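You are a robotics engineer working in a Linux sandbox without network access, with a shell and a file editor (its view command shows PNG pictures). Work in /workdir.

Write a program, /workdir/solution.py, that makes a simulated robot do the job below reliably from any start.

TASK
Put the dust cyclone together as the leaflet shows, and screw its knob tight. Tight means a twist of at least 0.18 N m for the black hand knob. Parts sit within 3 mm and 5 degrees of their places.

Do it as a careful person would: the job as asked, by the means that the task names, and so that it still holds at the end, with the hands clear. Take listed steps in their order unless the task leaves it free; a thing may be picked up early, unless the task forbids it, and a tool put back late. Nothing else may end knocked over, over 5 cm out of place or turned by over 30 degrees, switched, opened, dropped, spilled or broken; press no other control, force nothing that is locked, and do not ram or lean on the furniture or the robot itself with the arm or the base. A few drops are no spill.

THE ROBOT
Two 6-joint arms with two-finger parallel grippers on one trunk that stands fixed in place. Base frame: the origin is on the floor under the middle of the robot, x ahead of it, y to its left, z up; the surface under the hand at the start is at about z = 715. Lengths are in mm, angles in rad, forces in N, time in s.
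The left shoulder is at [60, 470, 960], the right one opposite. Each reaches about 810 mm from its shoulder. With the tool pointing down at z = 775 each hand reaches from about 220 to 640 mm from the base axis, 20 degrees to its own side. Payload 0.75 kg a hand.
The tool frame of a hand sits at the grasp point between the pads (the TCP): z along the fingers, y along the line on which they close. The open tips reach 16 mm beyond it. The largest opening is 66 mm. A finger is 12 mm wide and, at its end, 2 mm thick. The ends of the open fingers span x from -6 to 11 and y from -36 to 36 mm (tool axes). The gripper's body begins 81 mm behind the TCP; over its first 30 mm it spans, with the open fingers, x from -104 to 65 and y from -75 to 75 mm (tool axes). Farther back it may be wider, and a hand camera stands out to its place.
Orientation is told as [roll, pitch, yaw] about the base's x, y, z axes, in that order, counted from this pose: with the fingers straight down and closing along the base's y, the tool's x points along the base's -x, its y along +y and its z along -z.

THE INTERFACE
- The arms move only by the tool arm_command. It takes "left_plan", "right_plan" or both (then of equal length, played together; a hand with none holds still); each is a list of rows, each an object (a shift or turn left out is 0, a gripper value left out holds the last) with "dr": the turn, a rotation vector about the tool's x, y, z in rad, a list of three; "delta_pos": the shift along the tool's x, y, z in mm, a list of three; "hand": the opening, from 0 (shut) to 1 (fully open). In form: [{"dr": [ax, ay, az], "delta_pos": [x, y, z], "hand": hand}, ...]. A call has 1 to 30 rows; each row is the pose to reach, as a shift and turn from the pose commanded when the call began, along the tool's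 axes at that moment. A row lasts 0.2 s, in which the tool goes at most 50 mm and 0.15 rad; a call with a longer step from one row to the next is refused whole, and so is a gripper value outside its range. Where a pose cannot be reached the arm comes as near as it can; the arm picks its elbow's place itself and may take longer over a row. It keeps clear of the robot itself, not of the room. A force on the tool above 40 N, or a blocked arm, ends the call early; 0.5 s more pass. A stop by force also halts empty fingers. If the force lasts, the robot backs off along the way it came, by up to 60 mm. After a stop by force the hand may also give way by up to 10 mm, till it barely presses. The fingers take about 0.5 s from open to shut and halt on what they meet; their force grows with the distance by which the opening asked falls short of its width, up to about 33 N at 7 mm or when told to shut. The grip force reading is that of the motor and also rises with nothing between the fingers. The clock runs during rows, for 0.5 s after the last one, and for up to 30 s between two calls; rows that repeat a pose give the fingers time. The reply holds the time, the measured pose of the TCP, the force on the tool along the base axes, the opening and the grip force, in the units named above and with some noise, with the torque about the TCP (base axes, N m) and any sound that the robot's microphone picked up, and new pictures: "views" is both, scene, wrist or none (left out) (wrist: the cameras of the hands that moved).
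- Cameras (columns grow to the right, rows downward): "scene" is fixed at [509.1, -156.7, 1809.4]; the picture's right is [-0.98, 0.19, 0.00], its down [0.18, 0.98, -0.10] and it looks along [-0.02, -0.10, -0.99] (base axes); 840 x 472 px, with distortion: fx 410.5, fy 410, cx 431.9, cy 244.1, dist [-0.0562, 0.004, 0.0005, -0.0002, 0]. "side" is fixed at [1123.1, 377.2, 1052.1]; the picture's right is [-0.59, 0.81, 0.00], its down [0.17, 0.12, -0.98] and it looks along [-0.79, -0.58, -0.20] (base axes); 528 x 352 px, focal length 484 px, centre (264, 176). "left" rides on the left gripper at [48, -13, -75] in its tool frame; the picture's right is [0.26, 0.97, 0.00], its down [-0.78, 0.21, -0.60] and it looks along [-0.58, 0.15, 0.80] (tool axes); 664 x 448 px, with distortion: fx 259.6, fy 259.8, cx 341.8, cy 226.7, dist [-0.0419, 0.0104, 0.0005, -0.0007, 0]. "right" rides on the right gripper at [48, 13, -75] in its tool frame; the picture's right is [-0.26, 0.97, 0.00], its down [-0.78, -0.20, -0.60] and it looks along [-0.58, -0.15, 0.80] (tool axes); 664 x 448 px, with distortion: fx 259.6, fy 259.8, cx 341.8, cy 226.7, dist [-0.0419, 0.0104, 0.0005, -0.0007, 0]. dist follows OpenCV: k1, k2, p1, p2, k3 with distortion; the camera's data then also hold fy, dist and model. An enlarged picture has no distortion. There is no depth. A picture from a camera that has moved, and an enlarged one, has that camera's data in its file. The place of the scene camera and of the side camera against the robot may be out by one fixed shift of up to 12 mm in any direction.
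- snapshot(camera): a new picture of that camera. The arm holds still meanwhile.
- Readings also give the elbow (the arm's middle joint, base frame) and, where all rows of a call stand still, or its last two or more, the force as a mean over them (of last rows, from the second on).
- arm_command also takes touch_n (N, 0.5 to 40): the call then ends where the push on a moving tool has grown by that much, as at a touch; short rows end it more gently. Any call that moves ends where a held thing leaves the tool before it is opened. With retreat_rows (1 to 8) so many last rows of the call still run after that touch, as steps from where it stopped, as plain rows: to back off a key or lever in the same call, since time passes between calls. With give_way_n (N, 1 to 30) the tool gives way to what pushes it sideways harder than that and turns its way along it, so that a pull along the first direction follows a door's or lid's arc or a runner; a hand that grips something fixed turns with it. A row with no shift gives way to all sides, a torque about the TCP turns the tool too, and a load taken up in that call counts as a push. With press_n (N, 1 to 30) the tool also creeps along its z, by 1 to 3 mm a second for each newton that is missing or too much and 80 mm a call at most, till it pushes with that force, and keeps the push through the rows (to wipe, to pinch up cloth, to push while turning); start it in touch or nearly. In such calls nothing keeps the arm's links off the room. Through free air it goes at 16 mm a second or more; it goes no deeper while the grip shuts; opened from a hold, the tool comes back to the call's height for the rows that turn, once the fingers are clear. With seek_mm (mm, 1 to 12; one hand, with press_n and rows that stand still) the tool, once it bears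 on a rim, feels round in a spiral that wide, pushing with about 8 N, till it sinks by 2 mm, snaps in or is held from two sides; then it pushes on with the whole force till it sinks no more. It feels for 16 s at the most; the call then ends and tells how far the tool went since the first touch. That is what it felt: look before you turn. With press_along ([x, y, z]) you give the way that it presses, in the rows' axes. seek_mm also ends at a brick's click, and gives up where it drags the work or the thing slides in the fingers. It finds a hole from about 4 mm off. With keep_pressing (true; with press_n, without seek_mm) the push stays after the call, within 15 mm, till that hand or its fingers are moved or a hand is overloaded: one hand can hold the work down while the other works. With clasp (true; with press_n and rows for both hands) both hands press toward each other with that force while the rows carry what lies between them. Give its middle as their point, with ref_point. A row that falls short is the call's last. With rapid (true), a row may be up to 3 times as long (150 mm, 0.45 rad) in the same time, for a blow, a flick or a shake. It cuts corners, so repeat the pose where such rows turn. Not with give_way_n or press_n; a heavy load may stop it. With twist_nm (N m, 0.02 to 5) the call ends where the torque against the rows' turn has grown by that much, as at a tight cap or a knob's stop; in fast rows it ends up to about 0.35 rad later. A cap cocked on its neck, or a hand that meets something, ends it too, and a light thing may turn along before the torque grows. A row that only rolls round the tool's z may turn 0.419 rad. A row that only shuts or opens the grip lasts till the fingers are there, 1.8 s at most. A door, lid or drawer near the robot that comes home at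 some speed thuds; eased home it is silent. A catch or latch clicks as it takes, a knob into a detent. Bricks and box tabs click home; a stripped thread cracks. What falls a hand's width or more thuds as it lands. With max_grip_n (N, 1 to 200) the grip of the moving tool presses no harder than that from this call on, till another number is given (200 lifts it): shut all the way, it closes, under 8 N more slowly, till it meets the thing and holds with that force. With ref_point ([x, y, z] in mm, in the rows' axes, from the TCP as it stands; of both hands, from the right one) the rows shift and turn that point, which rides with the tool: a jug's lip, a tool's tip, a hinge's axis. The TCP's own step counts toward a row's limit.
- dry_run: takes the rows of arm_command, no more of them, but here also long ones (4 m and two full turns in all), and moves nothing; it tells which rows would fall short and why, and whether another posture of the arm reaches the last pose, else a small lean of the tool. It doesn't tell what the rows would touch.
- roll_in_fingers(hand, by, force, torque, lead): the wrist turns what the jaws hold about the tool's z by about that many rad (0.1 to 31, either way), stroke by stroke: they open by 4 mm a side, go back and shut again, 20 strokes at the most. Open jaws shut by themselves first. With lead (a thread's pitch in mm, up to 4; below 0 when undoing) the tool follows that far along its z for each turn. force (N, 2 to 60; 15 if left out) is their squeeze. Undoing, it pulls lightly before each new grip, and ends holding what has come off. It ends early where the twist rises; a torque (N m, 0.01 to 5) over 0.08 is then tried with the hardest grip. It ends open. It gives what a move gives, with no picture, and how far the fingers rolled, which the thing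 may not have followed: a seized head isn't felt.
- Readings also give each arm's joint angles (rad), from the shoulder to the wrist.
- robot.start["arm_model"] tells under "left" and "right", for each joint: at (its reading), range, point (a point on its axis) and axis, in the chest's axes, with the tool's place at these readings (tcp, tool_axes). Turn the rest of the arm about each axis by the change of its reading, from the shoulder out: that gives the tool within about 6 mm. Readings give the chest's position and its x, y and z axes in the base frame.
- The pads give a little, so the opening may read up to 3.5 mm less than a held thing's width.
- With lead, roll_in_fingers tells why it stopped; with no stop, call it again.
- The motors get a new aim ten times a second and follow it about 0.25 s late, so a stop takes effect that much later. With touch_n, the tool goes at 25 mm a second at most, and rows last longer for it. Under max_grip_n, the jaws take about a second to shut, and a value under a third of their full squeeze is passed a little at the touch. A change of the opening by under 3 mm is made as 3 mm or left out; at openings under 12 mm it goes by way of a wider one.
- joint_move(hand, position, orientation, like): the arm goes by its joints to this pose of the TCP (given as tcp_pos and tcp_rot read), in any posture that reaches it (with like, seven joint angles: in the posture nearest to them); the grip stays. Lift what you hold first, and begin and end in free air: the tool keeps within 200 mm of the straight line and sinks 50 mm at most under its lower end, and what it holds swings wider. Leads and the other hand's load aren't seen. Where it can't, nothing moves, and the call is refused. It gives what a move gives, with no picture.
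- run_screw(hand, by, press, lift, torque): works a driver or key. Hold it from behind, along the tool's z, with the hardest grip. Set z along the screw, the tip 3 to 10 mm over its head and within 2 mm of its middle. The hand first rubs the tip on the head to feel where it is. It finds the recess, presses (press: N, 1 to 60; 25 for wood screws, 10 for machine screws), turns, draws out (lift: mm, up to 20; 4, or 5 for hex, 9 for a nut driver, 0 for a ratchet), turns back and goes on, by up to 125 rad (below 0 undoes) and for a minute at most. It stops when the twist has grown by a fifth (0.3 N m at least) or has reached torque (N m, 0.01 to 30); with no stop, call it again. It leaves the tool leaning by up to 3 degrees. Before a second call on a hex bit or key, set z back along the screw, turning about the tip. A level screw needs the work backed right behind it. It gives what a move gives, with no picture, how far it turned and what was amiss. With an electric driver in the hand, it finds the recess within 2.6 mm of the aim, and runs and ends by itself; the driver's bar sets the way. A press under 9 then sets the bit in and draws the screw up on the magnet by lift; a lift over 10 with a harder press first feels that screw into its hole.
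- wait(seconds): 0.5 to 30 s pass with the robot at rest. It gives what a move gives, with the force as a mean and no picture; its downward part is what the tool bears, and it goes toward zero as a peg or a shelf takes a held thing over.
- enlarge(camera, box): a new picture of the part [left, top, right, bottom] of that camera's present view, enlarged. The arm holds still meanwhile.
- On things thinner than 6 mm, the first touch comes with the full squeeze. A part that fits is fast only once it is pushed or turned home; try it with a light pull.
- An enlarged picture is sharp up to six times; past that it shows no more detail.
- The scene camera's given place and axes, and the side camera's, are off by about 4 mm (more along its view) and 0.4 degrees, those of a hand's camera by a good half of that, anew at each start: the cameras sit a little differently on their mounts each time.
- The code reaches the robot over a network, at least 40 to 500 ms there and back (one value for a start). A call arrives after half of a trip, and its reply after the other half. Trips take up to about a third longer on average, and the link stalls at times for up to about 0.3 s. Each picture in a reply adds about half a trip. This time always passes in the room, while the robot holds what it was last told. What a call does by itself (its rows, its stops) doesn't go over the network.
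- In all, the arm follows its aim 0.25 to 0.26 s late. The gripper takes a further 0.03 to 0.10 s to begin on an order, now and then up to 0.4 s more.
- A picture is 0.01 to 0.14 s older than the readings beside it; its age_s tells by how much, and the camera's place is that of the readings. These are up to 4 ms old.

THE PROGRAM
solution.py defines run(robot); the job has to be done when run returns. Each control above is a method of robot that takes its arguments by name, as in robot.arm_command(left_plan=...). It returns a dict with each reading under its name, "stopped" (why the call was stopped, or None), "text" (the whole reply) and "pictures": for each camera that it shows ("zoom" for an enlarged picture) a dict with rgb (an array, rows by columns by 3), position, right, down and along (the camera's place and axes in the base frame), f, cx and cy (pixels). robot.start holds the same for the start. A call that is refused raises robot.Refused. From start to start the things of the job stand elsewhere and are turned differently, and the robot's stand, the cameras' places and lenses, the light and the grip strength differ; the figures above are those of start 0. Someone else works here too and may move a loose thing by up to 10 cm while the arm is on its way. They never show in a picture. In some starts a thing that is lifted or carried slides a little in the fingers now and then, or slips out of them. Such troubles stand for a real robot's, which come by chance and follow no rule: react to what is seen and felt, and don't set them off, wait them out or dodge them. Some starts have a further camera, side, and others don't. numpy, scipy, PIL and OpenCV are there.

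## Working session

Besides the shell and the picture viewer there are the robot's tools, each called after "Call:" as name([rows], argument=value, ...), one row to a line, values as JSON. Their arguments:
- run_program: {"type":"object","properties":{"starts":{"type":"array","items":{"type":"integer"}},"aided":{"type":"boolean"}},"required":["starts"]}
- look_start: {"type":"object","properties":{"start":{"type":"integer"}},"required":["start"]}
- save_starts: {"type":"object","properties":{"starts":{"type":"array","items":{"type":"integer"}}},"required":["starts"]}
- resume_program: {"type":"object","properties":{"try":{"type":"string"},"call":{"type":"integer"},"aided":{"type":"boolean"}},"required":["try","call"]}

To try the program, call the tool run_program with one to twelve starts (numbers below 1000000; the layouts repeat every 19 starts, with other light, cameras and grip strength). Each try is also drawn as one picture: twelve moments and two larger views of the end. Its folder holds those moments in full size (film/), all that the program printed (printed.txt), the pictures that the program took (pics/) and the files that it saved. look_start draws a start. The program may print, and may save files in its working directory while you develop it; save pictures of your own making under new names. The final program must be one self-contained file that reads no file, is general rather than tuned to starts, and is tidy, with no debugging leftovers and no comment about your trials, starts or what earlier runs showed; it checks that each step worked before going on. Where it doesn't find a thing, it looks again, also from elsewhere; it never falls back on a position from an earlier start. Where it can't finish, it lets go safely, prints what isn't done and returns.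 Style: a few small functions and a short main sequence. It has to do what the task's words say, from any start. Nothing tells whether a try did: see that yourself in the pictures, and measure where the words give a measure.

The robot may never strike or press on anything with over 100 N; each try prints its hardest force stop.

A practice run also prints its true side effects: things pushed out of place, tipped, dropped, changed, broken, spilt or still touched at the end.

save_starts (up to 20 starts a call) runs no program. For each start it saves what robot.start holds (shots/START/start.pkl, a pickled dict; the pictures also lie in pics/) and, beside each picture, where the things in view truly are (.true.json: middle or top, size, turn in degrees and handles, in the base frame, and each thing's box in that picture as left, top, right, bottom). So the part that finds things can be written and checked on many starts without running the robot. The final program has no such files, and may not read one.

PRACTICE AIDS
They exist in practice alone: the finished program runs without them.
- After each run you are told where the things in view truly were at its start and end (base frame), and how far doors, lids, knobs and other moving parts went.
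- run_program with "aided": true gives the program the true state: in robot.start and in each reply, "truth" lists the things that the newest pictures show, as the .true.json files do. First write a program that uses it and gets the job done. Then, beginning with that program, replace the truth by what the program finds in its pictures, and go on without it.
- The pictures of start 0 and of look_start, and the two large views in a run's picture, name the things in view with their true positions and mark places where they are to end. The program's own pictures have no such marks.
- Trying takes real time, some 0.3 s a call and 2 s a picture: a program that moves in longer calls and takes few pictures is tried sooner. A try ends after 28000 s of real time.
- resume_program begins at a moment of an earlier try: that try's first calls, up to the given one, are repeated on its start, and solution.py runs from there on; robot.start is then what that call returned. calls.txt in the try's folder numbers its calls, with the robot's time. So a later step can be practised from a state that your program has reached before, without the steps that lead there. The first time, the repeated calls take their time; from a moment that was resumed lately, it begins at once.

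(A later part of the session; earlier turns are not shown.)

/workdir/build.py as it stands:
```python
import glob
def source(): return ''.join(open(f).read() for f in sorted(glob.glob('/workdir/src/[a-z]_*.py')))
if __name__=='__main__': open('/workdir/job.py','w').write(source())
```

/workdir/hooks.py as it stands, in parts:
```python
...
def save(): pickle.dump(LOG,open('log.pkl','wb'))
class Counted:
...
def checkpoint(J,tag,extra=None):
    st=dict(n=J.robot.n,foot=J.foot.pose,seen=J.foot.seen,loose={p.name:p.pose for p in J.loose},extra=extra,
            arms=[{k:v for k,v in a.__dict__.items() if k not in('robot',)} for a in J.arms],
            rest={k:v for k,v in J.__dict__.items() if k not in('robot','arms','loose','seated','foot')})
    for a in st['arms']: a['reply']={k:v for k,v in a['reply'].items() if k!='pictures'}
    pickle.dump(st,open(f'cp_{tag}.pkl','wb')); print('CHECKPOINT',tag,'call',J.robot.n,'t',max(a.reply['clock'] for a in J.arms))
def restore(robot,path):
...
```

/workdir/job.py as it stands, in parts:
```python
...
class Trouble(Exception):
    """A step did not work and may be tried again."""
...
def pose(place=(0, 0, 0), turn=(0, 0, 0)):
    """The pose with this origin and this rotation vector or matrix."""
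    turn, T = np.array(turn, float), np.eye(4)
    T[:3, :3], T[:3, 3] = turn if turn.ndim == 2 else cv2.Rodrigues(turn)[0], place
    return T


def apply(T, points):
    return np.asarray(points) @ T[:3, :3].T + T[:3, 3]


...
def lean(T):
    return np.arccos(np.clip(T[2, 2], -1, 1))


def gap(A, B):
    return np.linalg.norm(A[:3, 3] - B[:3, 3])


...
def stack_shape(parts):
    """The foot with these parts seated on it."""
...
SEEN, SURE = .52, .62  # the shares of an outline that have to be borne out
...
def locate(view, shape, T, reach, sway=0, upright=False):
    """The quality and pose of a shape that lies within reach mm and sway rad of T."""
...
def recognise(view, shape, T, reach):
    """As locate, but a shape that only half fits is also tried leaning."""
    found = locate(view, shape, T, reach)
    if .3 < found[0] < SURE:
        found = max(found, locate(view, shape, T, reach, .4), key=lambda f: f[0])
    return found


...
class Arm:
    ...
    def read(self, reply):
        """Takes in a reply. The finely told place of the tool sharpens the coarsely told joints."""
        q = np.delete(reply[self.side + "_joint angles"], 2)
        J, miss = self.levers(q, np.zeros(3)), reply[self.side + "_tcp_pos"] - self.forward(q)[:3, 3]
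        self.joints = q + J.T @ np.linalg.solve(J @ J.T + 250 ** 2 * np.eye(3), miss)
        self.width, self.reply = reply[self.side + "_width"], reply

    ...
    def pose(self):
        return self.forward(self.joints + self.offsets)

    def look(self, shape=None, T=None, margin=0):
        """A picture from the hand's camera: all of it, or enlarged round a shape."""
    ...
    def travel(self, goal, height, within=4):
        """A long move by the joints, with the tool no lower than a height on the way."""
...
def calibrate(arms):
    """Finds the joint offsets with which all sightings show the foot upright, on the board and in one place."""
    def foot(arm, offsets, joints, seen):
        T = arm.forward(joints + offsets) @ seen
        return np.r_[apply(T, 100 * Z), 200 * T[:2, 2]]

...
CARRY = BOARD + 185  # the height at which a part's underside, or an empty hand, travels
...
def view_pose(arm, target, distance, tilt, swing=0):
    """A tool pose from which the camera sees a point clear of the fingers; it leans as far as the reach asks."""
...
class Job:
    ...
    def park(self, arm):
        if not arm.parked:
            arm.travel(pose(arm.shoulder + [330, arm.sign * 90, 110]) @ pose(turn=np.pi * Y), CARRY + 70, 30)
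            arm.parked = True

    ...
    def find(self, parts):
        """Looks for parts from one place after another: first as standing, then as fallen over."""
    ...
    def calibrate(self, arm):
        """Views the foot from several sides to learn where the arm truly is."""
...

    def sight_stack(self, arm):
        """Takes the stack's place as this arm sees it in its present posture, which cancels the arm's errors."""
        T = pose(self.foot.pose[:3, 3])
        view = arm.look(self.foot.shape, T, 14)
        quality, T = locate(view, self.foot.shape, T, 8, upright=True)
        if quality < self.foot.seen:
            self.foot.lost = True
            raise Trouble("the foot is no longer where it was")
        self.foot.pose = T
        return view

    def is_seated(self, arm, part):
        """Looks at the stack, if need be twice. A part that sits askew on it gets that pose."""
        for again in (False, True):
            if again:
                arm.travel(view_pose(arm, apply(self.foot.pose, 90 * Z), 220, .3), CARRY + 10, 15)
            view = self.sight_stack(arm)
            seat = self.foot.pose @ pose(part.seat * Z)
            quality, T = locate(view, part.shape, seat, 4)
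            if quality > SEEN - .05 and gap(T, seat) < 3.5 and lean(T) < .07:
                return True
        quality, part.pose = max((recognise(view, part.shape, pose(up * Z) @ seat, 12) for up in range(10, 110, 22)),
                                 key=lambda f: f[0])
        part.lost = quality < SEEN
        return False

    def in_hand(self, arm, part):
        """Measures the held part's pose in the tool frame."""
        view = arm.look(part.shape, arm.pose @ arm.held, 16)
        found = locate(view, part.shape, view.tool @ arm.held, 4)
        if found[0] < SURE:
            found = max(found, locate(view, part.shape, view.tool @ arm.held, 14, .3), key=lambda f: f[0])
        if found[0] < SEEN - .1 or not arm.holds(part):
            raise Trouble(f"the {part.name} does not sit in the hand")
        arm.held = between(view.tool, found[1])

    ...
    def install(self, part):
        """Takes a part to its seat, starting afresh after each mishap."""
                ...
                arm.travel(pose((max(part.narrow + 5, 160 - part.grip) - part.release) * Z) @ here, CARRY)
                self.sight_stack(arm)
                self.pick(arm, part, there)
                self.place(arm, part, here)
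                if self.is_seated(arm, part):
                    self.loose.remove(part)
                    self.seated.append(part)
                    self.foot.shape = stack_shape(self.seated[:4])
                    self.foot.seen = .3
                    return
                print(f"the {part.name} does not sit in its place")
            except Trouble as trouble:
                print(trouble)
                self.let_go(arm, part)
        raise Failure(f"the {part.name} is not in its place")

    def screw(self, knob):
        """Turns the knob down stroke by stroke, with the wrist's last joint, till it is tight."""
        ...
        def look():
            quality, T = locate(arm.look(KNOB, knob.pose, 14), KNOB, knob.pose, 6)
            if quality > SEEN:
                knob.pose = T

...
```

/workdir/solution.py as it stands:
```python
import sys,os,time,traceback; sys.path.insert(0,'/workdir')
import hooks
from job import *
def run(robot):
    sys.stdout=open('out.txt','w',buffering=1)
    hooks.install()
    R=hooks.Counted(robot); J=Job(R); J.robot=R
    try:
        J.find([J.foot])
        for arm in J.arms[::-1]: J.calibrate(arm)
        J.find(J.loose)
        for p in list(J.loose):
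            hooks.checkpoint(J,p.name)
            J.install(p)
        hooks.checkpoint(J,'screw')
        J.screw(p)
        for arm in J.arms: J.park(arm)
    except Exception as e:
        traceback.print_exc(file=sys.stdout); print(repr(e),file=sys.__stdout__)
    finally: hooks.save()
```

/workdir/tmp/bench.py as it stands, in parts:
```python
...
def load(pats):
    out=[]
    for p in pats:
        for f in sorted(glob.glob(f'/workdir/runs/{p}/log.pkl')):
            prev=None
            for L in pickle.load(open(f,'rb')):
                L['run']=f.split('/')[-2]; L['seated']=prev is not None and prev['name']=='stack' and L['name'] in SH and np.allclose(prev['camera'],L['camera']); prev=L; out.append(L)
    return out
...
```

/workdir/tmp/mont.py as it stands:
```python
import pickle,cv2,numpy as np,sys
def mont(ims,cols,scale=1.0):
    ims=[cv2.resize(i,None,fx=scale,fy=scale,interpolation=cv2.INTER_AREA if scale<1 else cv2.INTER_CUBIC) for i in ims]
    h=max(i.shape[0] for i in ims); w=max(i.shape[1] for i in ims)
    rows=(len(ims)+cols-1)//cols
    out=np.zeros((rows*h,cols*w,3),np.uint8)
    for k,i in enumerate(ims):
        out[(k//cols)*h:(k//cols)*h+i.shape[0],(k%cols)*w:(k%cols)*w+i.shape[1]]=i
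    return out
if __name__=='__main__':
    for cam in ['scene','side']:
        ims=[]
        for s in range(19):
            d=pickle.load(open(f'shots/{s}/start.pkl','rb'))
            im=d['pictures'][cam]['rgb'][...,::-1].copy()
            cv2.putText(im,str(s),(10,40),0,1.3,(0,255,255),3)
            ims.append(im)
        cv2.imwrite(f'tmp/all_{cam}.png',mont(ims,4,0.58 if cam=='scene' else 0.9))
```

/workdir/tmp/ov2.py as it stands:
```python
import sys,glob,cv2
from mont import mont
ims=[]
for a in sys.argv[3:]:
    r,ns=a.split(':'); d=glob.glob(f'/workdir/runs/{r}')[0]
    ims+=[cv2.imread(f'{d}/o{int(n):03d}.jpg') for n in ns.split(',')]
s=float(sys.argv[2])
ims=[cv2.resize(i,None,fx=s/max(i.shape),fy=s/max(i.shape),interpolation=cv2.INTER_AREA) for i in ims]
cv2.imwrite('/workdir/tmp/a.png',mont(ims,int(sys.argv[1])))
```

```bash
cd /workdir && sed -n '/CHECKPOINT dome/,$p' runs/021_start19/out.txt | cut -c1-220 | head -70; echo; sed -n '/CHECKPOINT dome/,$p' runs/021_start22/out.txt | cut -c1-220 | head -50
```

```text
CHECKPOINT dome call 206 t 320.8
dome right [159.9 160. ]
  move left to [424.7  28.9 982. ] within 15 miss [-1.4  1.3  3.1] calls 1 t 324.1
  move left to [ 390.1  380.  1070. ] within 30 miss [-1.   4.6  3.7] calls 1 t 330.4
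  move right to [423.7  29.3 894.3] within 4 miss [ 1.3 -0.9 -1.5] calls 1 t 337.7
  [54] locate stack q=0.56 at [424.2  30.6 724.6] tilt [-0. -0.] moved [-0.1  0.3  0.5] in tool [ 55.5   1.9 159.1] 0.4s
  move right to [424.1  28.4 912. ] within 15 miss [ 0.6 -2.3 -8.6] calls 1 t 339.3
  move right to [ 398.5 -164.5  880.5] within 4 miss [-0.  -0.2  3.6] calls 1 t 346.7
  [55] recog dome q=0.68 at [ 418.6 -175.9  725.4] tilt [0.  0.1] moved [ 0.9 -0.9  0.5] in tool [ 33.4  -2.  156.2] 0.2s
  move right to [ 409.8 -171.1  849. ] within 2 miss [-0.4 -0.9 -0.6] calls 1 t 349.7
  [56] recog dome q=0.69 at [ 418.5 -176.   724.8] tilt [0.1 0. ] moved [-0.1 -0.1 -0.5] in tool [ 33.5   0.7 119.1] 0.2s
  move right to [ 417.6 -175.4  824.1] within 1.5 miss [ 0.2 -0.4 -1.5] calls 2 t 352.5
  fingers (0, 25) 47.1 22.5 t 354.3
the right arm was stopped: stopped in row 5 (right hand): the held thing left the tool; the commanded pose is now the measured one
  move right to [ 417.6 -176.2  912. ] within 15 miss [ 0.2 -0.1 -1.8] calls 1 t 360.0
  move right to [ 352.5 -142.2 1013.5] within 30 miss [-0.8 -1.9  2.9] calls 1 t 364.6
  candidates dome 1 [[417.0, -179.0, 725.0], [438.0, 34.0, 725.0], [526.0, -39.0, 725.0], [289.0, 25.0, 725.0]] 0.3s
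  [57] recog dome q=0.67 at [ 417.  -178.7  724.3] tilt [-0.2  0.5] moved [-0.2  0.1 -0.4] in tool [-32.9 -50.9 296. ] 0.2s
dome right [159.6 160. ]
  move right to [423.5  29.7 894.8] within 4 miss [-0.3  0.7 -2.1] calls 2 t 371.9
  [58] locate stack q=0.55 at [424.3  30.4 724.3] tilt [-0.  0.] moved [ 0.1 -0.2 -0.3] in tool [ 55.6  -1.1 158.8] 0.4s
  move right to [422.3  30.3 912. ] within 15 miss [ 0.1 -2.7 -7.3] calls 1 t 373.6
  move right to [ 397.  -167.8  879.7] within 4 miss [0.6 1.8 3. ] calls 1 t 380.8
  [59] recog dome q=0.70 at [ 416.8 -179.   725.3] tilt [0.1 0. ] moved [-0.2 -0.3  1. ] in tool [ 32.9  -3.4 155.1] 0.2s
  move right to [ 407.9 -174.6  849. ] within 2 miss [1.  1.6 1.4] calls 1 t 383.8
  [60] recog dome q=0.69 at [ 416.9 -179.1  725.1] tilt [0.1 0. ] moved [ 0.1 -0.1 -0.3] in tool [ 34.2  -2.5 121.2] 0.1s
  move right to [ 415.9 -178.6  824.3] within 1.5 miss [0.6 0.8 1.4] calls 1 t 385.5
  fingers (0, 25) 47.1 22.7 t 387.1
  [61] locate dome q=0.64 at [ 415.2 -178.7  762.3] tilt [ 0.4 -0.1] moved [ 0.2  0.7 -1. ] in tool [33.8 -0.2 93.3] 0.1s
  move right to [ 415.4 -178.9 1008.5] within 15 miss [-1.9 -0.7 -2.2] calls 1 t 391.5
  move right to [424.2  30.  988.5] within 4 miss [0.3 2.2 4.7] calls 1 t 398.8
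  [62] locate dome q=0.69 at [424.3  33.  893.7] tilt [-0.4 -0.4] moved [-0.3 -0.3 -0.2] in tool [34.2 -0.1 93.3] 0.1s
  move right to [424.5  30.3 888.7] within 0.8 miss [0.2 0.2 0.6] calls 8 t 409.1
hover [ 0.1  0.2 65.6]
  [63] locate dome q=0.68 at [423.3  29.8 777.7] tilt [0.1 0.1] moved [-0.   0.  -0.1] in tool [34.2 -0.1 93.5] 0.1s
peck 0 [0. 0. 0.] [ 0.2  0.3 58.2] [-0.6 -0.7 53.5]
down [ 1.2 -0.1 33.7]
  [64] locate dome q=0.63 at [424.4  29.7 758.1] tilt [0.2 0.3] moved [-0.7 -0.6 -0. ] in tool [35.1  0.2 93.2] 0.1s
end [ 0.4 -0.2 33.9]
  [65] locate stack q=0.18 at [425.9  31.2 732.2] tilt [0. 0.] moved [1.6 0.7 7.9] in tool [ 49.9   0.9 142.6] 0.4s
the foot is no longer where it was
  move right to [426.1  29.6 912. ] within 15 miss [-0.5 -0.5 -0.2] calls 1 t 420.6
  move right to [ 330.9    0.8 1003.9] within 30 miss [-0.5 -2.   3.5] calls 1 t 424.9
  candidates stack 1 [[445.0, 33.0, 725.0], [377.0, 378.0, 725.0], [323.0, 387.0, 725.0], [555.0, 135.0, 725.0]] 0.8s
  [66] locate stack q=0.24 at [425.2  29.3 737.8] tilt [-0.2  0.1] moved [-19.8  -3.3  13.1] in tool [-46.8 -10.7 284.3] 3.3s
  [67] locate stack q=0.19 at [380.4 372.6 729.5] tilt [-5.7  3.6] moved [ 3.8 -5.5  4.8] in tool [-147.7  318.6  311.4] 3.2s
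  [68] locate stack q=0.16 at [321.5 403.3 721.9] tilt [ 1.3 -5.8] moved [-1.  15.8 -2.8] in tool [-106.5  370.9  311.8] 3.5s
  [69] locate stack q=0.20 at [561.9 138.2 727. ] tilt [-4.9 -6.2] moved [6.5 2.9 2.2] in tool [-210.3   28.5  329.5] 3.3s
  move right to [ 338.4  -76.5 1019.4] within 30 miss [-1.2  0.3 -0.8] calls 1 t 442.8
  candidates stack 1 [[437.0, 35.0, 725.0], [233.0, -58.0, 725.0], [515.0, -30.0, 725.0], [241.0, 179.0, 725.0]] 0.7s
  [70] locate stack q=0.26 at [419.1  25.9 727.5] tilt [6.5 3.5] moved [-18.   -8.7   2.8] in tool [-136.    61.5  282.3] 3.2s
  [71] locate stack q=0.25 at [219.  -51.4 740.8] tilt [ 6.8 -3. ] moved [-13.8   6.4  16.1] in tool [ 78.7  69.6 284.2] 2.8s
  [72] locate stack q=0.22 at [502.3 -37.3 729.8] tilt [6.  3.6] moved [-12.4  -6.9   5. ] in tool [-187.4  -29.2  276.9] 3.2s
  [73] locate stack q=0.17 at [238.9 167.9 730.4] tilt [2.2 3.7] moved [ -2.1 -10.6   5.7] in tool [-26.5 263.5 288. ] 3.4s
  move right to [ 363.2  -92.1 1005.8] within 30 miss [0.1 0.2 0.9] calls 1 t 460.3
  candidates stack 1 [[435.0, 35.0, 725.0], [410.0, 11.0, 725.0], [513.0, -36.0, 725.0], [356.0, 28.0, 725.0]] 0.6s
  [74] locate stack q=0.28 at [421.4  25.8 728.8] tilt [4.3 3.5] moved [-13.4  -9.6   4.1] in tool [-39.8  95.8 289.9] 3.3s
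  [75] locate stack q=0.22 at [424.6  14.1 712.4] tilt [-5.9  1.4] moved [ 14.9   3.2 -12.3] in tool [-36.8  84.1 306.1] 3.4s
  [76] locate stack q=0.21 at [496.1 -45.1 733.6] tilt [6.6 4. ] moved [-17.   -9.    8.8] in tool [-91.8   7.8 294.3] 3.2s
  [77] locate stack q=0.15 at [370.1  29.8 715.7] tilt [-6.1  1.3] moved [14.6  1.5 -9. ] in tool [ 10.3 114.8 295.3] 3.2s
  move right to [ 390.1 -380.  1070. ] within 30 miss [-2.  -4.2  0.9] calls 1 t 479.9
  move left to [ 337.1  150.6 1020.8] within 30 miss [-0.1 -0.3  0.6] calls 1 t 483.9
  candidates stack 1 [[442.0, 19.0, 725.0], [569.0, 148.0, 725.0], [423.0, 53.0, 725.0], [575.0, 241.0, 725.0]] 0.8s
  [78] locate stack q=0.22 at [420.5  34.7 731.3] tilt [ 3.  -2.1] moved [-21.5  15.8   6.6] in tool [-131.7  -87.5  281.9] 3.3s
  [79] locate stack q=0.19 at [568.2 161.9 727.7] tilt [ 0.  -6.6] moved [-1.3 14.4  3. ] in tool [-235.8   77.7  280. ] 3.4s
  [80] locate stack q=0.17 at [432.4  44.4 729.5] tilt [-3.5  5.3] moved [ 9.5 -8.8  4.8] in tool [-139.6  -73.7  283.8] 3.3s
  [81] locate stack q=0.20 at [563.1 250.  735.8] tilt [ 5.7 -6.8] moved [-12.4   9.1  11. ] in tool [-204.3  161.6  274.4] 3.2s
  move left to [ 360.7  158.5 1007. ] within 30 miss [-0.6 -0.8  1.2] calls 1 t 501.8
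  candidates stack 1 [[451.0, -244.0, 725.0], [563.0, 151.0, 725.0], [578.0, 240.0, 725.0], [432.0, 25.0, 725.0]] 0.7s
  [82] locate stack q=0.20 at [ 447.8 -222.7  733.3] tilt [ 0. -7.] moved [-3.  21.   8.6] in tool [-100.2 -361.   295.9] 3.3s

CHECKPOINT dome call 208 t 326.7
dome right [174.9 175. ]
  move right to [369.5 -60.8 912. ] within 15 miss [-0.3 -2.5 -3.5] calls 1 t 328.9
  move right to [373.9 -65.5 894.7] within 4 miss [0.5 1.5 2.4] calls 1 t 333.8
  [56] locate stack q=0.50 at [371.7 -67.1 725.3] tilt [-0.  0.] moved [ 0.9 -0.9  0.4] in tool [-11.   -3.2 171.3] 0.4s
  move right to [374.3 -64.2 912. ] within 15 miss [-0.2 -0.1 -1.9] calls 1 t 335.4
  move right to [ 390.1 -278.4  882.8] within 4 miss [-1.   0.4  0.6] calls 1 t 342.3
  [57] recog dome q=0.69 at [ 383.5 -284.8  724.7] tilt [-0.2 -0.2] moved [-1.   0.2  0.5] in tool [ -4.2  -0.2 157.9] 0.2s
  move right to [ 386.9 -281.1  849.4] within 2 miss [-0.8 -0.7 -0.9] calls 1 t 345.2
  [58] recog dome q=0.67 at [ 383.4 -285.3  724.9] tilt [-0.1 -0.1] moved [-0.2 -0.4  0.2] in tool [ -5.4  -0.4 123.4] 0.1s
  move right to [ 385.4 -283.   823.7] within 1.5 miss [ 0.2 -0.3  0.1] calls 1 t 346.9
  fingers (0, 25) 46.2 24.4 t 348.4
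  [59] locate dome q=0.60 at [ 380.  -285.9  763.3] tilt [ 0.1 -0.3] moved [ 0.1 -0.3 -0.2] in tool [-6.1  0.1 97.2] 0.1s
  [60] locate dome q=0.60 at [ 380.1 -285.9  763.3] tilt [ 0.1 -0.3] moved [ 0.1 -0.3 -0.2] in tool [-6.1  0.1 97.2] 4.8s
  move right to [ 382.2 -284.6 1007.7] within 15 miss [-0.8 -0.5 -1.7] calls 1 t 357.2
  move right to [374.4 -66.8 987.7] within 4 miss [2.3 2.3 2.3] calls 1 t 364.2
  [61] locate dome q=0.64 at [374.4 -64.  891.3] tilt [-0.6 -0.2] moved [ 0.1 -0.1 -0.2] in tool [-6.2 -0.1 97.4] 0.1s
  move right to [374.5 -66.9 887.9] within 0.8 miss [-0.8  0.  -0.8] calls 10 t 375.9
hover [-0.8  0.1 64.2]
  [62] locate dome q=0.61 at [372.4 -67.  777.6] tilt [-0.2  0. ] moved [-0.1  0.1  0.1] in tool [-6.1 -0.  97.3] 0.1s
  [63] locate dome q=0.62 at [372.4 -67.1 777.6] tilt [-0.2  0.1] moved [-0.1  0.1  0. ] in tool [-6.1 -0.1 97.3] 4.6s
peck 0 [0. 0. 0.] [ 0.4 -0.1 52.1] [ 0.5  0.1 52.2]
down [ 1.1 -0.5 32.5]
  [64] locate dome q=0.57 at [372.7 -67.7 758.1] tilt [0.2 0.2] moved [-0.   0.2  0.2] in tool [-6.1  0.1 97.2] 0.1s
  [65] locate dome q=0.57 at [372.7 -67.7 758.1] tilt [0.2 0.2] moved [-0.   0.2  0.2] in tool [-6.1  0.1 97.2] 4.3s
end [ 1.3 -0.5 32.8]
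  [66] locate stack q=0.23 at [371.8 -66.9 725. ] tilt [-0. -0.] moved [ 0.1  0.2 -0.3] in tool [-14.8   1.2 150.3] 0.4s
the foot is no longer where it was
  move right to [373.3 -67.5 912. ] within 15 miss [-0.6 -0.6 -1.7] calls 1 t 395.6
  move right to [372.7 -68.  982. ] within 15 miss [-0.2  0.3 -1.7] calls 1 t 397.0
  move right to [ 389.9 -379.9 1070.1] within 30 miss [ 0.9 -3.9 -0.2] calls 1 t 403.4
  move left to [ 276.1  -26.5 1002.3] within 30 miss [ 1.8  0.8 -2.4] calls 1 t 410.3
  candidates stack 1 [[505.0, 54.0, 725.0], [516.0, 132.0, 725.0], [389.0, -73.0, 725.0], [265.0, -343.0, 725.0]] 0.8s
  [67] locate stack q=0.33 at [522.7  57.9 726.4] tilt [-8.8 -5.9] moved [17.7  3.8  1.4] in tool [-106.6  197.7  302.7] 2.7s
  move left to [ 389.9  380.1 1070.1] within 30 miss [-3.2  0.3 -2. ] calls 1 t 420.7
  move right to [ 340.  -227.3 1022.9] within 30 miss [-1.7  0.5  0.2] calls 1 t 424.3
  candidates dome 1 [[377.0, -54.0, 725.0], [480.0, -121.0, 725.0], [477.0, -203.0, 725.0], [304.0, -55.0, 725.0]] 0.2s
  [68] recog dome q=0.43 at [378.8 -55.  735.4] tilt [0.1 0.4] moved [ 2.2 -0.9 10.4] in tool [-66.5 166.4 285.5] 8.3s
  [69] recog dome q=0.24 at [ 487.9 -120.   714.4] tilt [0.7 0.4] moved [  7.6   0.6 -10.6] in tool [-167.1   88.4  304.7] 0.2s
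  [70] recog dome q=0.24 at [ 482.2 -201.3  716.9] tilt [ 0.8 -0.8] moved [ 5.5  1.7 -8.1] in tool [-151.2    8.4  303. ] 0.1s
  [71] recog dome q=0.16 at [304.  -53.  720.5] tilt [ 0.3 -0.4] moved [-0.1  2.4 -4.5] in tool [  7.  177.9 301.3] 0.2s
  move right to [ 320.1 -157.7 1025.4] within 30 miss [-1.1  0.7  0.3] calls 1 t 437.6
  candidates dome 1 [[382.0, -62.0, 725.0], [486.0, 16.0, 725.0], [196.0, -108.0, 725.0], [195.0, -200.0, 725.0]] 0.3s
  [72] recog dome q=0.34 at [379.2 -63.2 733.3] tilt [1.1 0.6] moved [-2.6 -1.5  8.2] in tool [-149.    66.1  266.9] 8.3s
  [73] recog dome q=0.28 at [478.7   9.  732.8] tilt [-0.2 -0.1] moved [-6.9 -7.4  7.8] in tool [-264.4   96.8  243.4] 0.2s
  [74] recog dome q=0.26 at [ 197.5 -106.8  726.3] tilt [-0.2 -0.1] moved [1.3 1.1 1.2] in tool [ 31.6  88.8 313.3] 0.1s
  [75] recog dome q=0.27 at [ 194.7 -194.8  728.1] tilt [-0.7 -0.9] moved [-0.5  4.8  3.1] in tool [ 65.2   7.5 318.6] 0.2s
  move right to [ 343.6 -173.9 1020.6] within 30 miss [ 0.1  0.7 -1.5] calls 1 t 450.5
  candidates dome 1 [[376.0, -59.0, 725.0], [483.0, -111.0, 725.0], [477.0, -37.0, 725.0], [473.0, -201.0, 725.0]] 0.2s
  [76] recog dome q=0.41 at [378.9 -58.1 734.3] tilt [0.  0.4] moved [2.9 1.3 9.3] in tool [-51.1 106.  286. ] 8.3s
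```

```bash
cd /workdir && sed -n '/CHECKPOINT cone/,$p' runs/021_start25/out.txt | cut -c1-220 | head -120
```

```text
CHECKPOINT cone call 58 t 113.7
cone left [165. 165.]
  move right to [ 389.9 -380.  1070. ] within 30 miss [-1.6 -0.6  0.9] calls 1 t 121.6
  move left to [470.8  33.3 920.1] within 4 miss [ 2.2  2.3 -2.4] calls 1 t 128.7
  [21] locate foot q=0.67 at [471.4  33.5 724.7] tilt [0. 0.] moved [ 0.5  0.4 -0.1] in tool [ 47.3  -3.7 186.5] 0.2s
  move left to [391.5 301.2 830.6] within 4 miss [-1.3 -1.7 -1.5] calls 1 t 139.3
  [22] recog cone q=0.84 at [378.7 288.2 724.6] tilt [0.3 0.1] moved [-6.3  1.5  2.2] in tool [ 11.2  -4.8 104. ] 0.1s
  move left to [382.  294.6 800. ] within 2 miss [-0.5 -0.6 -1. ] calls 1 t 142.7
  [23] recog cone q=0.88 at [378.7 288.2 724.8] tilt [ 0.4 -0. ] moved [-0.  -0.   0.1] in tool [12.7  1.1 73. ] 0.1s
  move left to [379.1 288.4 775.1] within 1.5 miss [ 0.4 -0.5 -1. ] calls 1 t 144.7
  fingers (0, 25) 52.1 22.3 t 146.2
  [24] locate cone q=0.93 at [377.2 288.1 762.1] tilt [ 0.4 -0. ] moved [-0.  -1.3  0.2] in tool [12.1  0.1 47. ] 0.1s
  move left to [377.9 288.7 958.3] within 15 miss [-2.5 -0.1 -1.5] calls 1 t 150.9
  move left to [471.   34.  938.3] within 4 miss [ 3.   0.7 -3.8] calls 1 t 160.1
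  [25] locate cone q=0.87 at [473.3  34.5 884.7] tilt [ 0.4 -0.3] moved [ 0.  -0.  -0.1] in tool [12.1  0.1 47.2] 0.0s
  move left to [471.   34.  918.4] within 0.8 miss [ 0.2 -0.  -0.3] calls 8 t 169.2
hover [  0.2  -0.1 144.7]
  [26] locate cone q=0.85 at [470.7  34.4 858.4] tilt [ 0.2 -0.1] moved [-0.1  0.  -0. ] in tool [12.2  0.1 47.2] 0.0s
peck 0 [0. 0. 0.] [ -0.    0.3 134.2] [ -0.5   1.1 133.7]
down [  1.3  -2.1 112.5]
down [ 0.4 -0.7 89.6]
down [-0.1 -0.8 66.4]
down [-0.1 -0.4 42.1]
down [-2.2  2.7 15.7]
  [27] locate cone q=0.74 at [468.3  36.  739.7] tilt [ 0.2 -0.2] moved [ 0.1 -0.3 -0. ] in tool [12.  -0.1 47.2] 0.1s
end [-2.5  3.2 14.9]
  [28] locate foot q=0.61 at [469.1  35.9 724.6] tilt [0. 0.] moved [-2.3  2.4 -0.1] in tool [ 36.   -1.3 147.2] 0.2s
  [29] locate cone q=0.74 at [468.1  36.6 731.6] tilt [ 0.5 -0.5] moved [-1.   0.7  1.5] in tool [ 35.5  -1.6 140.1] 0.0s
CHECKPOINT filter call 100 t 186.1
filter left [164.9 165. ]
  move left to [468.9  37.3 912. ] within 15 miss [-0.7  0.4 -0.7] calls 1 t 188.8
  move left to [468.9  36.1 921.9] within 4 miss [0.1 1.3 1.3] calls 1 t 191.0
  [30] locate stack q=0.67 at [468.9  35.8 725.3] tilt [0. 0.] moved [-0.2 -0.1  0.7] in tool [ 49.5  -1.1 191.2] 0.3s
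  move left to [513.6 185.5 831.2] within 4 miss [1.4 1.  0.7] calls 2 t 197.7
  [31] recog filter q=0.80 at [525.3 182.8 723.4] tilt [0. 0.] moved [-3.9  0.4  2.4] in tool [ 15.9  -1.1 106.2] 0.1s
  move left to [518.5 184.1 800.8] within 2 miss [1.6 0.8 1.7] calls 1 t 201.3
  [32] recog filter q=0.77 at [525.4 182.6 723.5] tilt [ 0.1 -0.1] moved [ 0.  -0.1  0.1] in tool [14.9 -1.4 76.6] 0.1s
  move left to [525.2 182.6 775.8] within 1.5 miss [ 0.3 -0.1  1. ] calls 1 t 203.5
  fingers (0, 25) 44.2 22.1 t 205.2
  [33] locate filter q=0.78 at [525.1 183.3 760.4] tilt [ 0.5 -0.4] moved [0.6 0.2 0.7] in tool [14.9  0.2 50.4] 0.1s
  move left to [526.6 182.7 962.8] within 15 miss [-1.4  0.1 -1.1] calls 1 t 210.0
  move left to [469.6  35.  942.8] within 4 miss [ 1.7 -0.8  5.4] calls 1 t 214.6
  [34] locate filter q=0.59 at [471.6  34.3 890.6] tilt [-1.1  1.4] moved [ 0.6 -1.1 -3.7] in tool [14.7 -0.1 54.3] 0.1s
  [35] locate filter q=0.72 at [471.7  34.3 890.9] tilt [-2.3  2.2] moved [ 0.7 -1.1 -3.3] in tool [14.5  0.  54. ] 1.8s
  move left to [470.2  34.1 926.1] within 0.8 miss [0.6 0.3 1.5] calls 10 t 227.4
hover [  0.6   0.1 146.5]
  [36] locate filter q=0.72 at [468.6  35.1 858.8] tilt [-0.1  0.2] moved [ 0.1 -0.  -0.1] in tool [14.4  0.1 54.1] 0.1s
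peck 0 [0. 0. 0.] [ -0.   -1.2 134.3] [ -0.5  -0.6 133.6]
down [ -0.1   0.4 106.8]
down [ 0.7 -1.3 82. ]
down [ 0.7 -0.8 56.2]
down [ 0.6 -1.1 50.2]
  [37] locate filter q=0.64 at [469.4  35.5 774.9] tilt [-0.4  0.2] moved [ 0.1  0.  -0. ] in tool [14.4  0.1 54.2] 0.1s
end [ 0.4 -0.5 49.6]
  [38] locate stack q=0.47 at [469.1  36.  725. ] tilt [0. 0.] moved [ 0.2  0.2 -0.3] in tool [ 34.2   0.8 153.7] 0.3s
  [39] locate filter q=0.63 at [469.3  36.  773.9] tilt [ 0.4 -0.3] moved [ 0.2 -0.  -0.1] in tool [ 23.6   1.  106. ] 0.1s
CHECKPOINT sleeve call 140 t 242.5
sleeve right [154.6 155. ]
  move left to [468.4  35.3 982. ] within 15 miss [-1.9  1.9  2.3] calls 1 t 245.8
  move left to [ 389.9  380.  1070. ] within 30 miss [-1.1  0.3  1.3] calls 1 t 252.9
  move right to [467.8  34.5 895.1] within 4 miss [ 1.5 -0.3  1.2] calls 1 t 260.6
  [40] locate stack q=0.62 at [468.8  36.7 724.7] tilt [-0. -0.] moved [-0.3  0.7 -0.3] in tool [ 72.2   2.6 155.4] 0.3s
  move right to [469.2  34.6 912. ] within 15 miss [ 0.2  1.1 -2. ] calls 1 t 262.5
  move right to [458.9 -59.6 830.6] within 4 miss [0.6 1.5 3. ] calls 1 t 270.1
  [41] recog sleeve q=0.73 at [479.2 -75.9 725. ] tilt [-0.   0.3] moved [-2.   0.9  0.6] in tool [ 20.8  -2.4 108.2] 0.1s
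  move right to [469.  -67.4 800.6] within 2 miss [ 0.6  0.2 -0.3] calls 1 t 273.6
  [42] recog sleeve q=0.72 at [479.3 -76.1 725. ] tilt [-0.   0.4] moved [ 0.2 -0.1 -0. ] in tool [19.6 -0.4 73.8] 0.2s
  move right to [477.7 -74.4 777.1] within 1.5 miss [0.4 0.2 1.6] calls 2 t 276.6
  fingers (0, 25) 53.5 22.9 t 278.3
  [43] locate sleeve q=0.78 at [477.1 -76.6 761. ] tilt [0.6 0.6] moved [0.8 0.  0.1] in tool [20.3  0.2 49.5] 0.1s
the right arm was stopped: stopped in row 5 (right hand): the held thing left the tool; the commanded pose is now the measured one
  move right to [472.2 -79.5 912. ] within 15 miss [-0.9 -1.6 -4.8] calls 1 t 286.1
  move right to [ 367.9  -96.3 1000.3] within 30 miss [-0.  -0.2  2.3] calls 1 t 292.9
  candidates sleeve 1 [[471.0, 34.0, 725.0], [493.0, -189.0, 725.0], [331.0, 103.0, 725.0], [593.0, -20.0, 725.0]] 0.3s
  [44] recog sleeve q=0.42 at [485.2  46.3 730.6] tilt [-21.7 -17.3] moved [14.  12.5  5.7] in tool [-86.  106.7 299.3] 2.4s
  [45] recog sleeve q=0.19 at [ 508.5 -198.8  721.3] tilt [-0.5 -0. ] moved [ 15.8 -10.   -3.6] in tool [ -45.9 -136.3  298.4] 0.2s
  [46] recog sleeve q=0.21 at [334.  109.1 715.2] tilt [-1.   0.9] moved [ 2.8  6.6 -9.6] in tool [ 43.9 205.9 286.4] 0.1s
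  [47] recog sleeve q=0.23 at [597.6 -18.2 719.5] tilt [-0.1  0.1] moved [ 4.5  1.9 -5.4] in tool [-174.7   15.5  329.9] 0.1s
  move right to [ 350.9  -85.6 1014. ] within 30 miss [-1.3  0.4  1.3] calls 1 t 301.1
  candidates sleeve 1 [[501.0, 55.0, 725.0], [597.0, 127.0, 725.0], [466.0, 15.0, 725.0], [395.0, 10.0, 725.0]] 0.3s
  [48] recog sleeve q=0.34 at [499.2  54.9 719.1] tilt [-21.5 -18.7] moved [-1.4 -0.2 -5.7] in tool [-171.8   80.7  305.9] 2.7s
  [49] recog sleeve q=0.28 at [599.5 128.3 724.2] tilt [-0.3 -1.1] moved [ 2.6  1.4 -0.6] in tool [-290.8  115.1  307.6] 0.1s
  [50] recog sleeve q=0.26 at [467.1  11.1 731.9] tilt [-0.4  0.8] moved [ 0.7 -3.6  7.1] in tool [-126.8   50.5  290.9] 0.1s
  [51] recog sleeve q=0.22 at [395.9  10.7 725.5] tilt [-0.8  0.4] moved [1.2 0.3 0.7] in tool [-59.4  74.5 293.6] 0.1s
  move right to [375.9 -93.7 992. ] within 30 miss [-0.1  0.3  0.1] calls 1 t 310.0
  candidates sleeve 1 [[501.0, 60.0, 725.0], [467.0, 31.0, 725.0], [496.0, -192.0, 725.0], [396.0, 11.0, 725.0]] 0.3s
  [52] recog sleeve q=0.56 at [499.6  57.5 721.3] tilt [3.5 3. ] moved [-1.1 -2.8 -3.5] in tool [-70.5 119.5 303.8] 2.7s
Traceback (most recent call last):
  File "solution.py", line 14, in run
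    J.install(p)
    ~~~~~~~~~^^^
  File "/workdir/job.py", line 867, in install
    arm, there, here = self.plan(part)
                       ~~~~~~~~~^^^^^^
  File "/workdir/job.py", line 758, in plan
    raise Failure(f"no hand reaches the {part.name}")
job.Failure: no hand reaches the sleeve
```

```bash
cd /workdir && cd tmp && python3 ov2.py 3 520 021_start19:65,66 021_start22:66,67 021_start25:43,52
```

```text
(no output)
```

View /workdir/tmp/a.png

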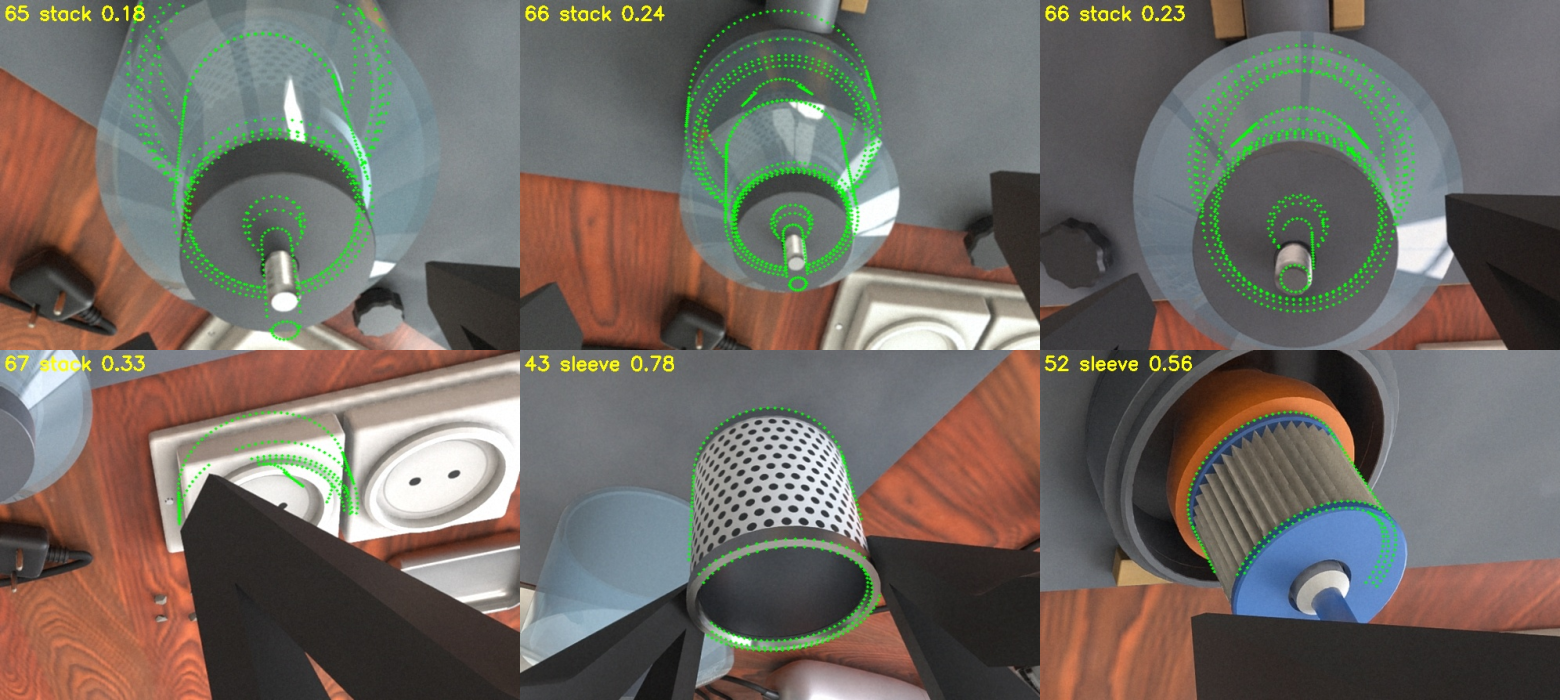

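View /workdir/runs/021_start25/film.png

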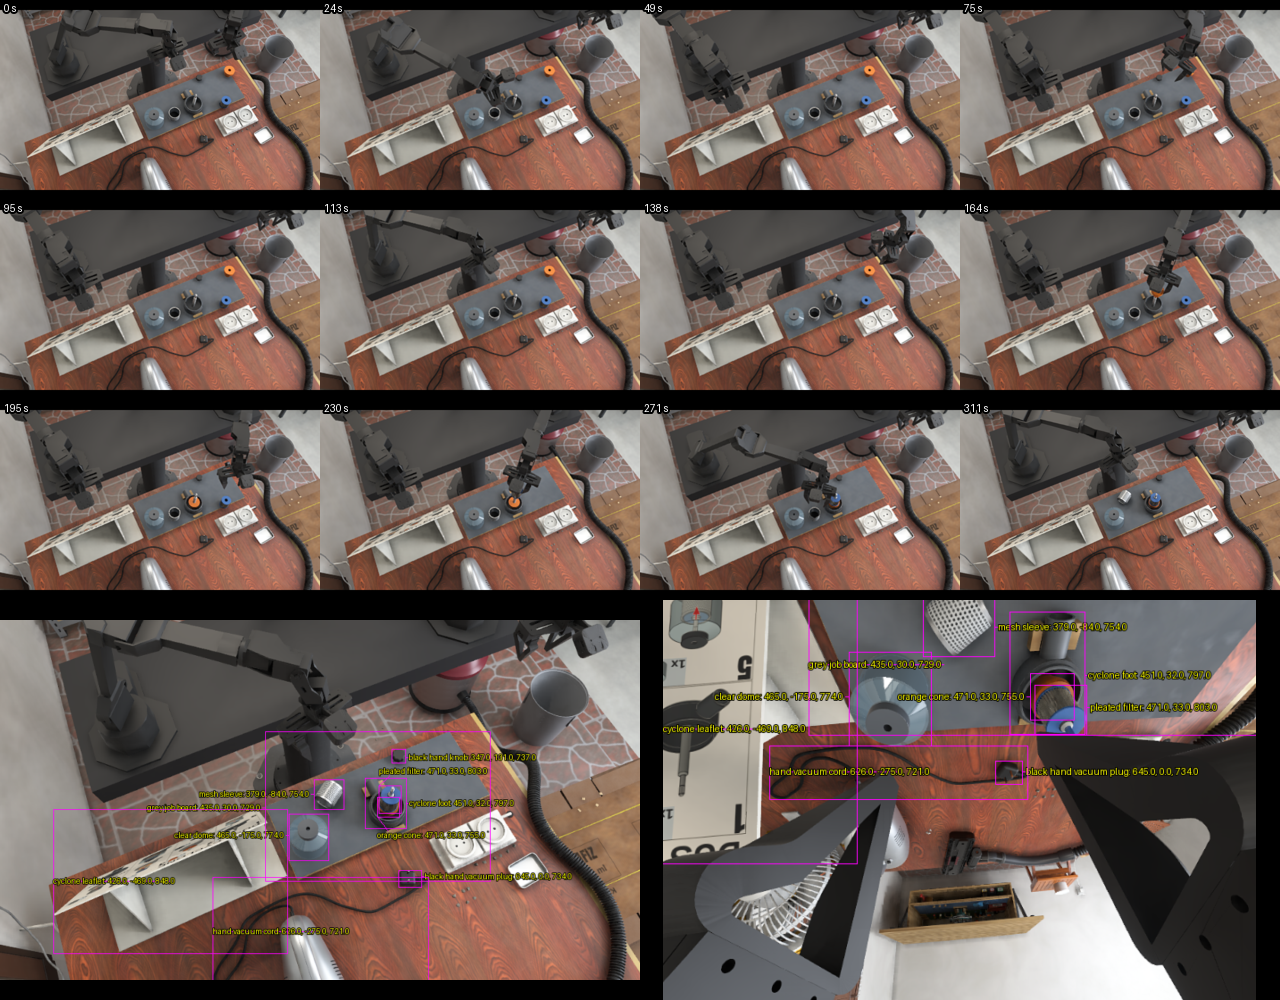

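```bash
cd /workdir && python3 - <<'E'
p='src/f_job.py'; s=open(p).read()
old=s[s.index("    def sight_stack"):s.index("    def in_hand")]
new='''    def sight_stack(self, arm):
        """Takes the stack's place as this arm sees it in its present posture, which cancels the arm's errors."""
        T = pose(self.foot.pose[:3, 3])
        quality, T = locate(arm.look(self.foot.shape, T, 14), self.foot.shape, T, 8, upright=True)
        if quality < .3:
            self.foot.lost = True
            raise Trouble("the foot is no longer where it was")
        self.foot.pose = T

    def is_seated(self, arm, part):
        """Looks at the stack, if need be twice. A part that sits askew on it gets that pose."""
        seat = self.foot.pose @ pose(part.seat * Z)
        for again in (False, True):
            if again:
                arm.travel(view_pose(arm, apply(self.foot.pose, 90 * Z), 220, .3), CARRY + 10, 15)
            view = arm.look(stack_shape([part]), self.foot.pose, 14)
            quality, T = locate(view, part.shape, seat, 6)
            if quality > SEEN - .05 and gap(T, seat) < 7 and abs(T[2, 3] - seat[2, 3]) < 3.5 and lean(T) < .07:
                return True
        quality, part.pose = max((recognise(view, part.shape, pose(up * Z) @ seat, 12) for up in range(10, 110, 22)),
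                                 key=lambda f: f[0])
        part.lost = quality < SEEN
        return False

'''
s=s.replace(old,new); s=s.replace("                    self.foot.seen = .3\n","                    self.foot.seen = .42\n"); open(p,'w').write(s)
E
python3 build.py
cat > mk.py <<'E'
"usage: mk.py [checkpoint glob]  -> writes solution.py as a dev driver"
import sys,subprocess,pickle,glob
subprocess.run(['python3','/workdir/build.py'])
s=open('/workdir/dev.py').read()
if len(sys.argv)>1:
    s=s.replace("CP=None",f"CP={sys.argv[1]!r}")
    print('resume at call',pickle.load(open(glob.glob('/workdir/runs/'+sys.argv[1])[0],'rb'))['n'])
open('/workdir/solution.py','w').write(s)
E
cat > dev.py <<'E'
import sys,os,time,traceback; sys.path.insert(0,'/workdir')
import hooks
from job import *
CP=None
def run(robot):
    sys.stdout=open('out.txt','w',buffering=1)
    hooks.install()
    try:
        if CP: J,_=hooks.restore(robot,CP)
        else:
            R=hooks.Counted(robot); J=Job(R); J.robot=R
            J.find([J.foot])
            for arm in J.arms[::-1]: J.calibrate(arm)
            J.find(J.loose)
        for p in list(J.loose):
            hooks.checkpoint(J,p.name)
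            J.install(p)
        hooks.checkpoint(J,'screw')
        J.screw(J.seated[-1])
        for arm in J.arms: J.park(arm)
    except Exception as e:
        traceback.print_exc(file=sys.stdout); print(repr(e),file=sys.__stdout__)
    finally: hooks.save()
E
python3 mk.py 021_start22/cp_dome.pkl; sed -n '205,210p' runs/021_start22/calls.txt | cut -c1-200
```

```text
resume at call 208
205 323.3 s arm_command
206 325.7 s arm_command
207 326.7 s arm_command
208 326.8 s enlarge
209 328.9 s arm_command
210 332.9 s arm_command
```

Call:
resume_program(try="021_start22", call=208)

```text
start 22: the program ran to its end; ended at 561 s after 157 calls; force stops 0; side effects: none; picture: runs/022_start22/film.png
truly, at the start (base frame, mm): orange cone middle [406.0, 91.0, 749.0], turned -7.0 degrees; pleated filter middle [329.0, 164.0, 753.0], turned 50.0 degrees; mesh sleeve middle [267.0, -281.0, 753.0], turned 131.0 degrees; clear dome middle [383.0, -288.0, 774.0], turned 28.0 degrees; black hand knob middle [405.0, -184.0, 737.0], turned -109.0 degrees; cyclone foot middle [354.0, -70.0, 797.0], turned -90.0 degrees; grey job board middle [335.0, -70.0, 729.0], turned -90.0 degrees; black hand vacuum plug middle [545.0, -100.0, 734.0], turned -25.0 degrees; grit crumb by the sockets middle [589.0, 123.0, 718.0], turned 22.0 degrees; grit crumb by the sockets middle [589.0, 140.0, 717.0], turned -29.0 degrees; hand vacuum cord middle [526.0, -375.0, 721.0]; hand vacuum switch middle [711.0, -400.0, 864.0], turned to -11.0 degrees (shut -11.0, open 11.0); silver hand vacuum middle [634.0, -393.0, 797.0], turned 85.0 degrees; steel parts dish middle [650.0, 175.0, 723.0], turned 94.0 degrees; dust cup release button middle [712.0, -374.0, 826.0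], slid to -0.0 (shut 0.0, open 3.0); cyclone leaflet middle [338.0, -596.0, 848.0], turned -89.0 degrees
truly, at the end (base frame, mm): orange cone middle [370.0, -73.0, 755.0], turned 32.0 degrees; pleated filter middle [370.0, -73.0, 803.0], turned 23.0 degrees; mesh sleeve middle [371.0, -72.0, 803.0], turned -172.0 degrees; clear dome middle [371.0, -73.0, 808.0], turned -11.0 degrees; black hand knob middle [370.0, -73.0, 865.0], turned -130.0 degrees; cyclone leaflet middle [338.0, -596.0, 848.0], turned -89.0 degrees; hand vacuum cord middle [526.0, -375.0, 721.0]; hand vacuum switch middle [711.0, -400.0, 864.0], turned to -11.0 degrees (shut -11.0, open 11.0); silver hand vacuum middle [634.0, -393.0, 797.0], turned 85.0 degrees; dust cup release button middle [712.0, -374.0, 826.0], slid to -0.0 (shut 0.0, open 3.0); fan speed knob middle [770.0, -544.0, 975.0], turned to 0.0 degrees (shut 0.0, open 100.0); yellow desk fan middle [698.0, -602.0, 862.0], turned 89.0 degrees; fan rotor middle [714.0, -602.0, 870.0], turned to -0.0 degrees (shut 0.0, open 360.0)
truly, parts that move: hand vacuum switch turns from -11 (shut) to 11 (open) degrees: -11 at the start, -11 to -11 on the way, -11 at the end; dust cup release button slides from 0 (shut) to 3 (open) mm: -0 at the start, -0 to -0 on the way, -0 at the end; fan speed knob turns from 0 (shut) to 100 (open) degrees: 0 at the start, 0 to 0 on the way, 0 at the end; fan rotor turns from 0 (shut) to 360 (open) degrees: -0 at the start, -0 to -0 on the way, -0 at the end
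```

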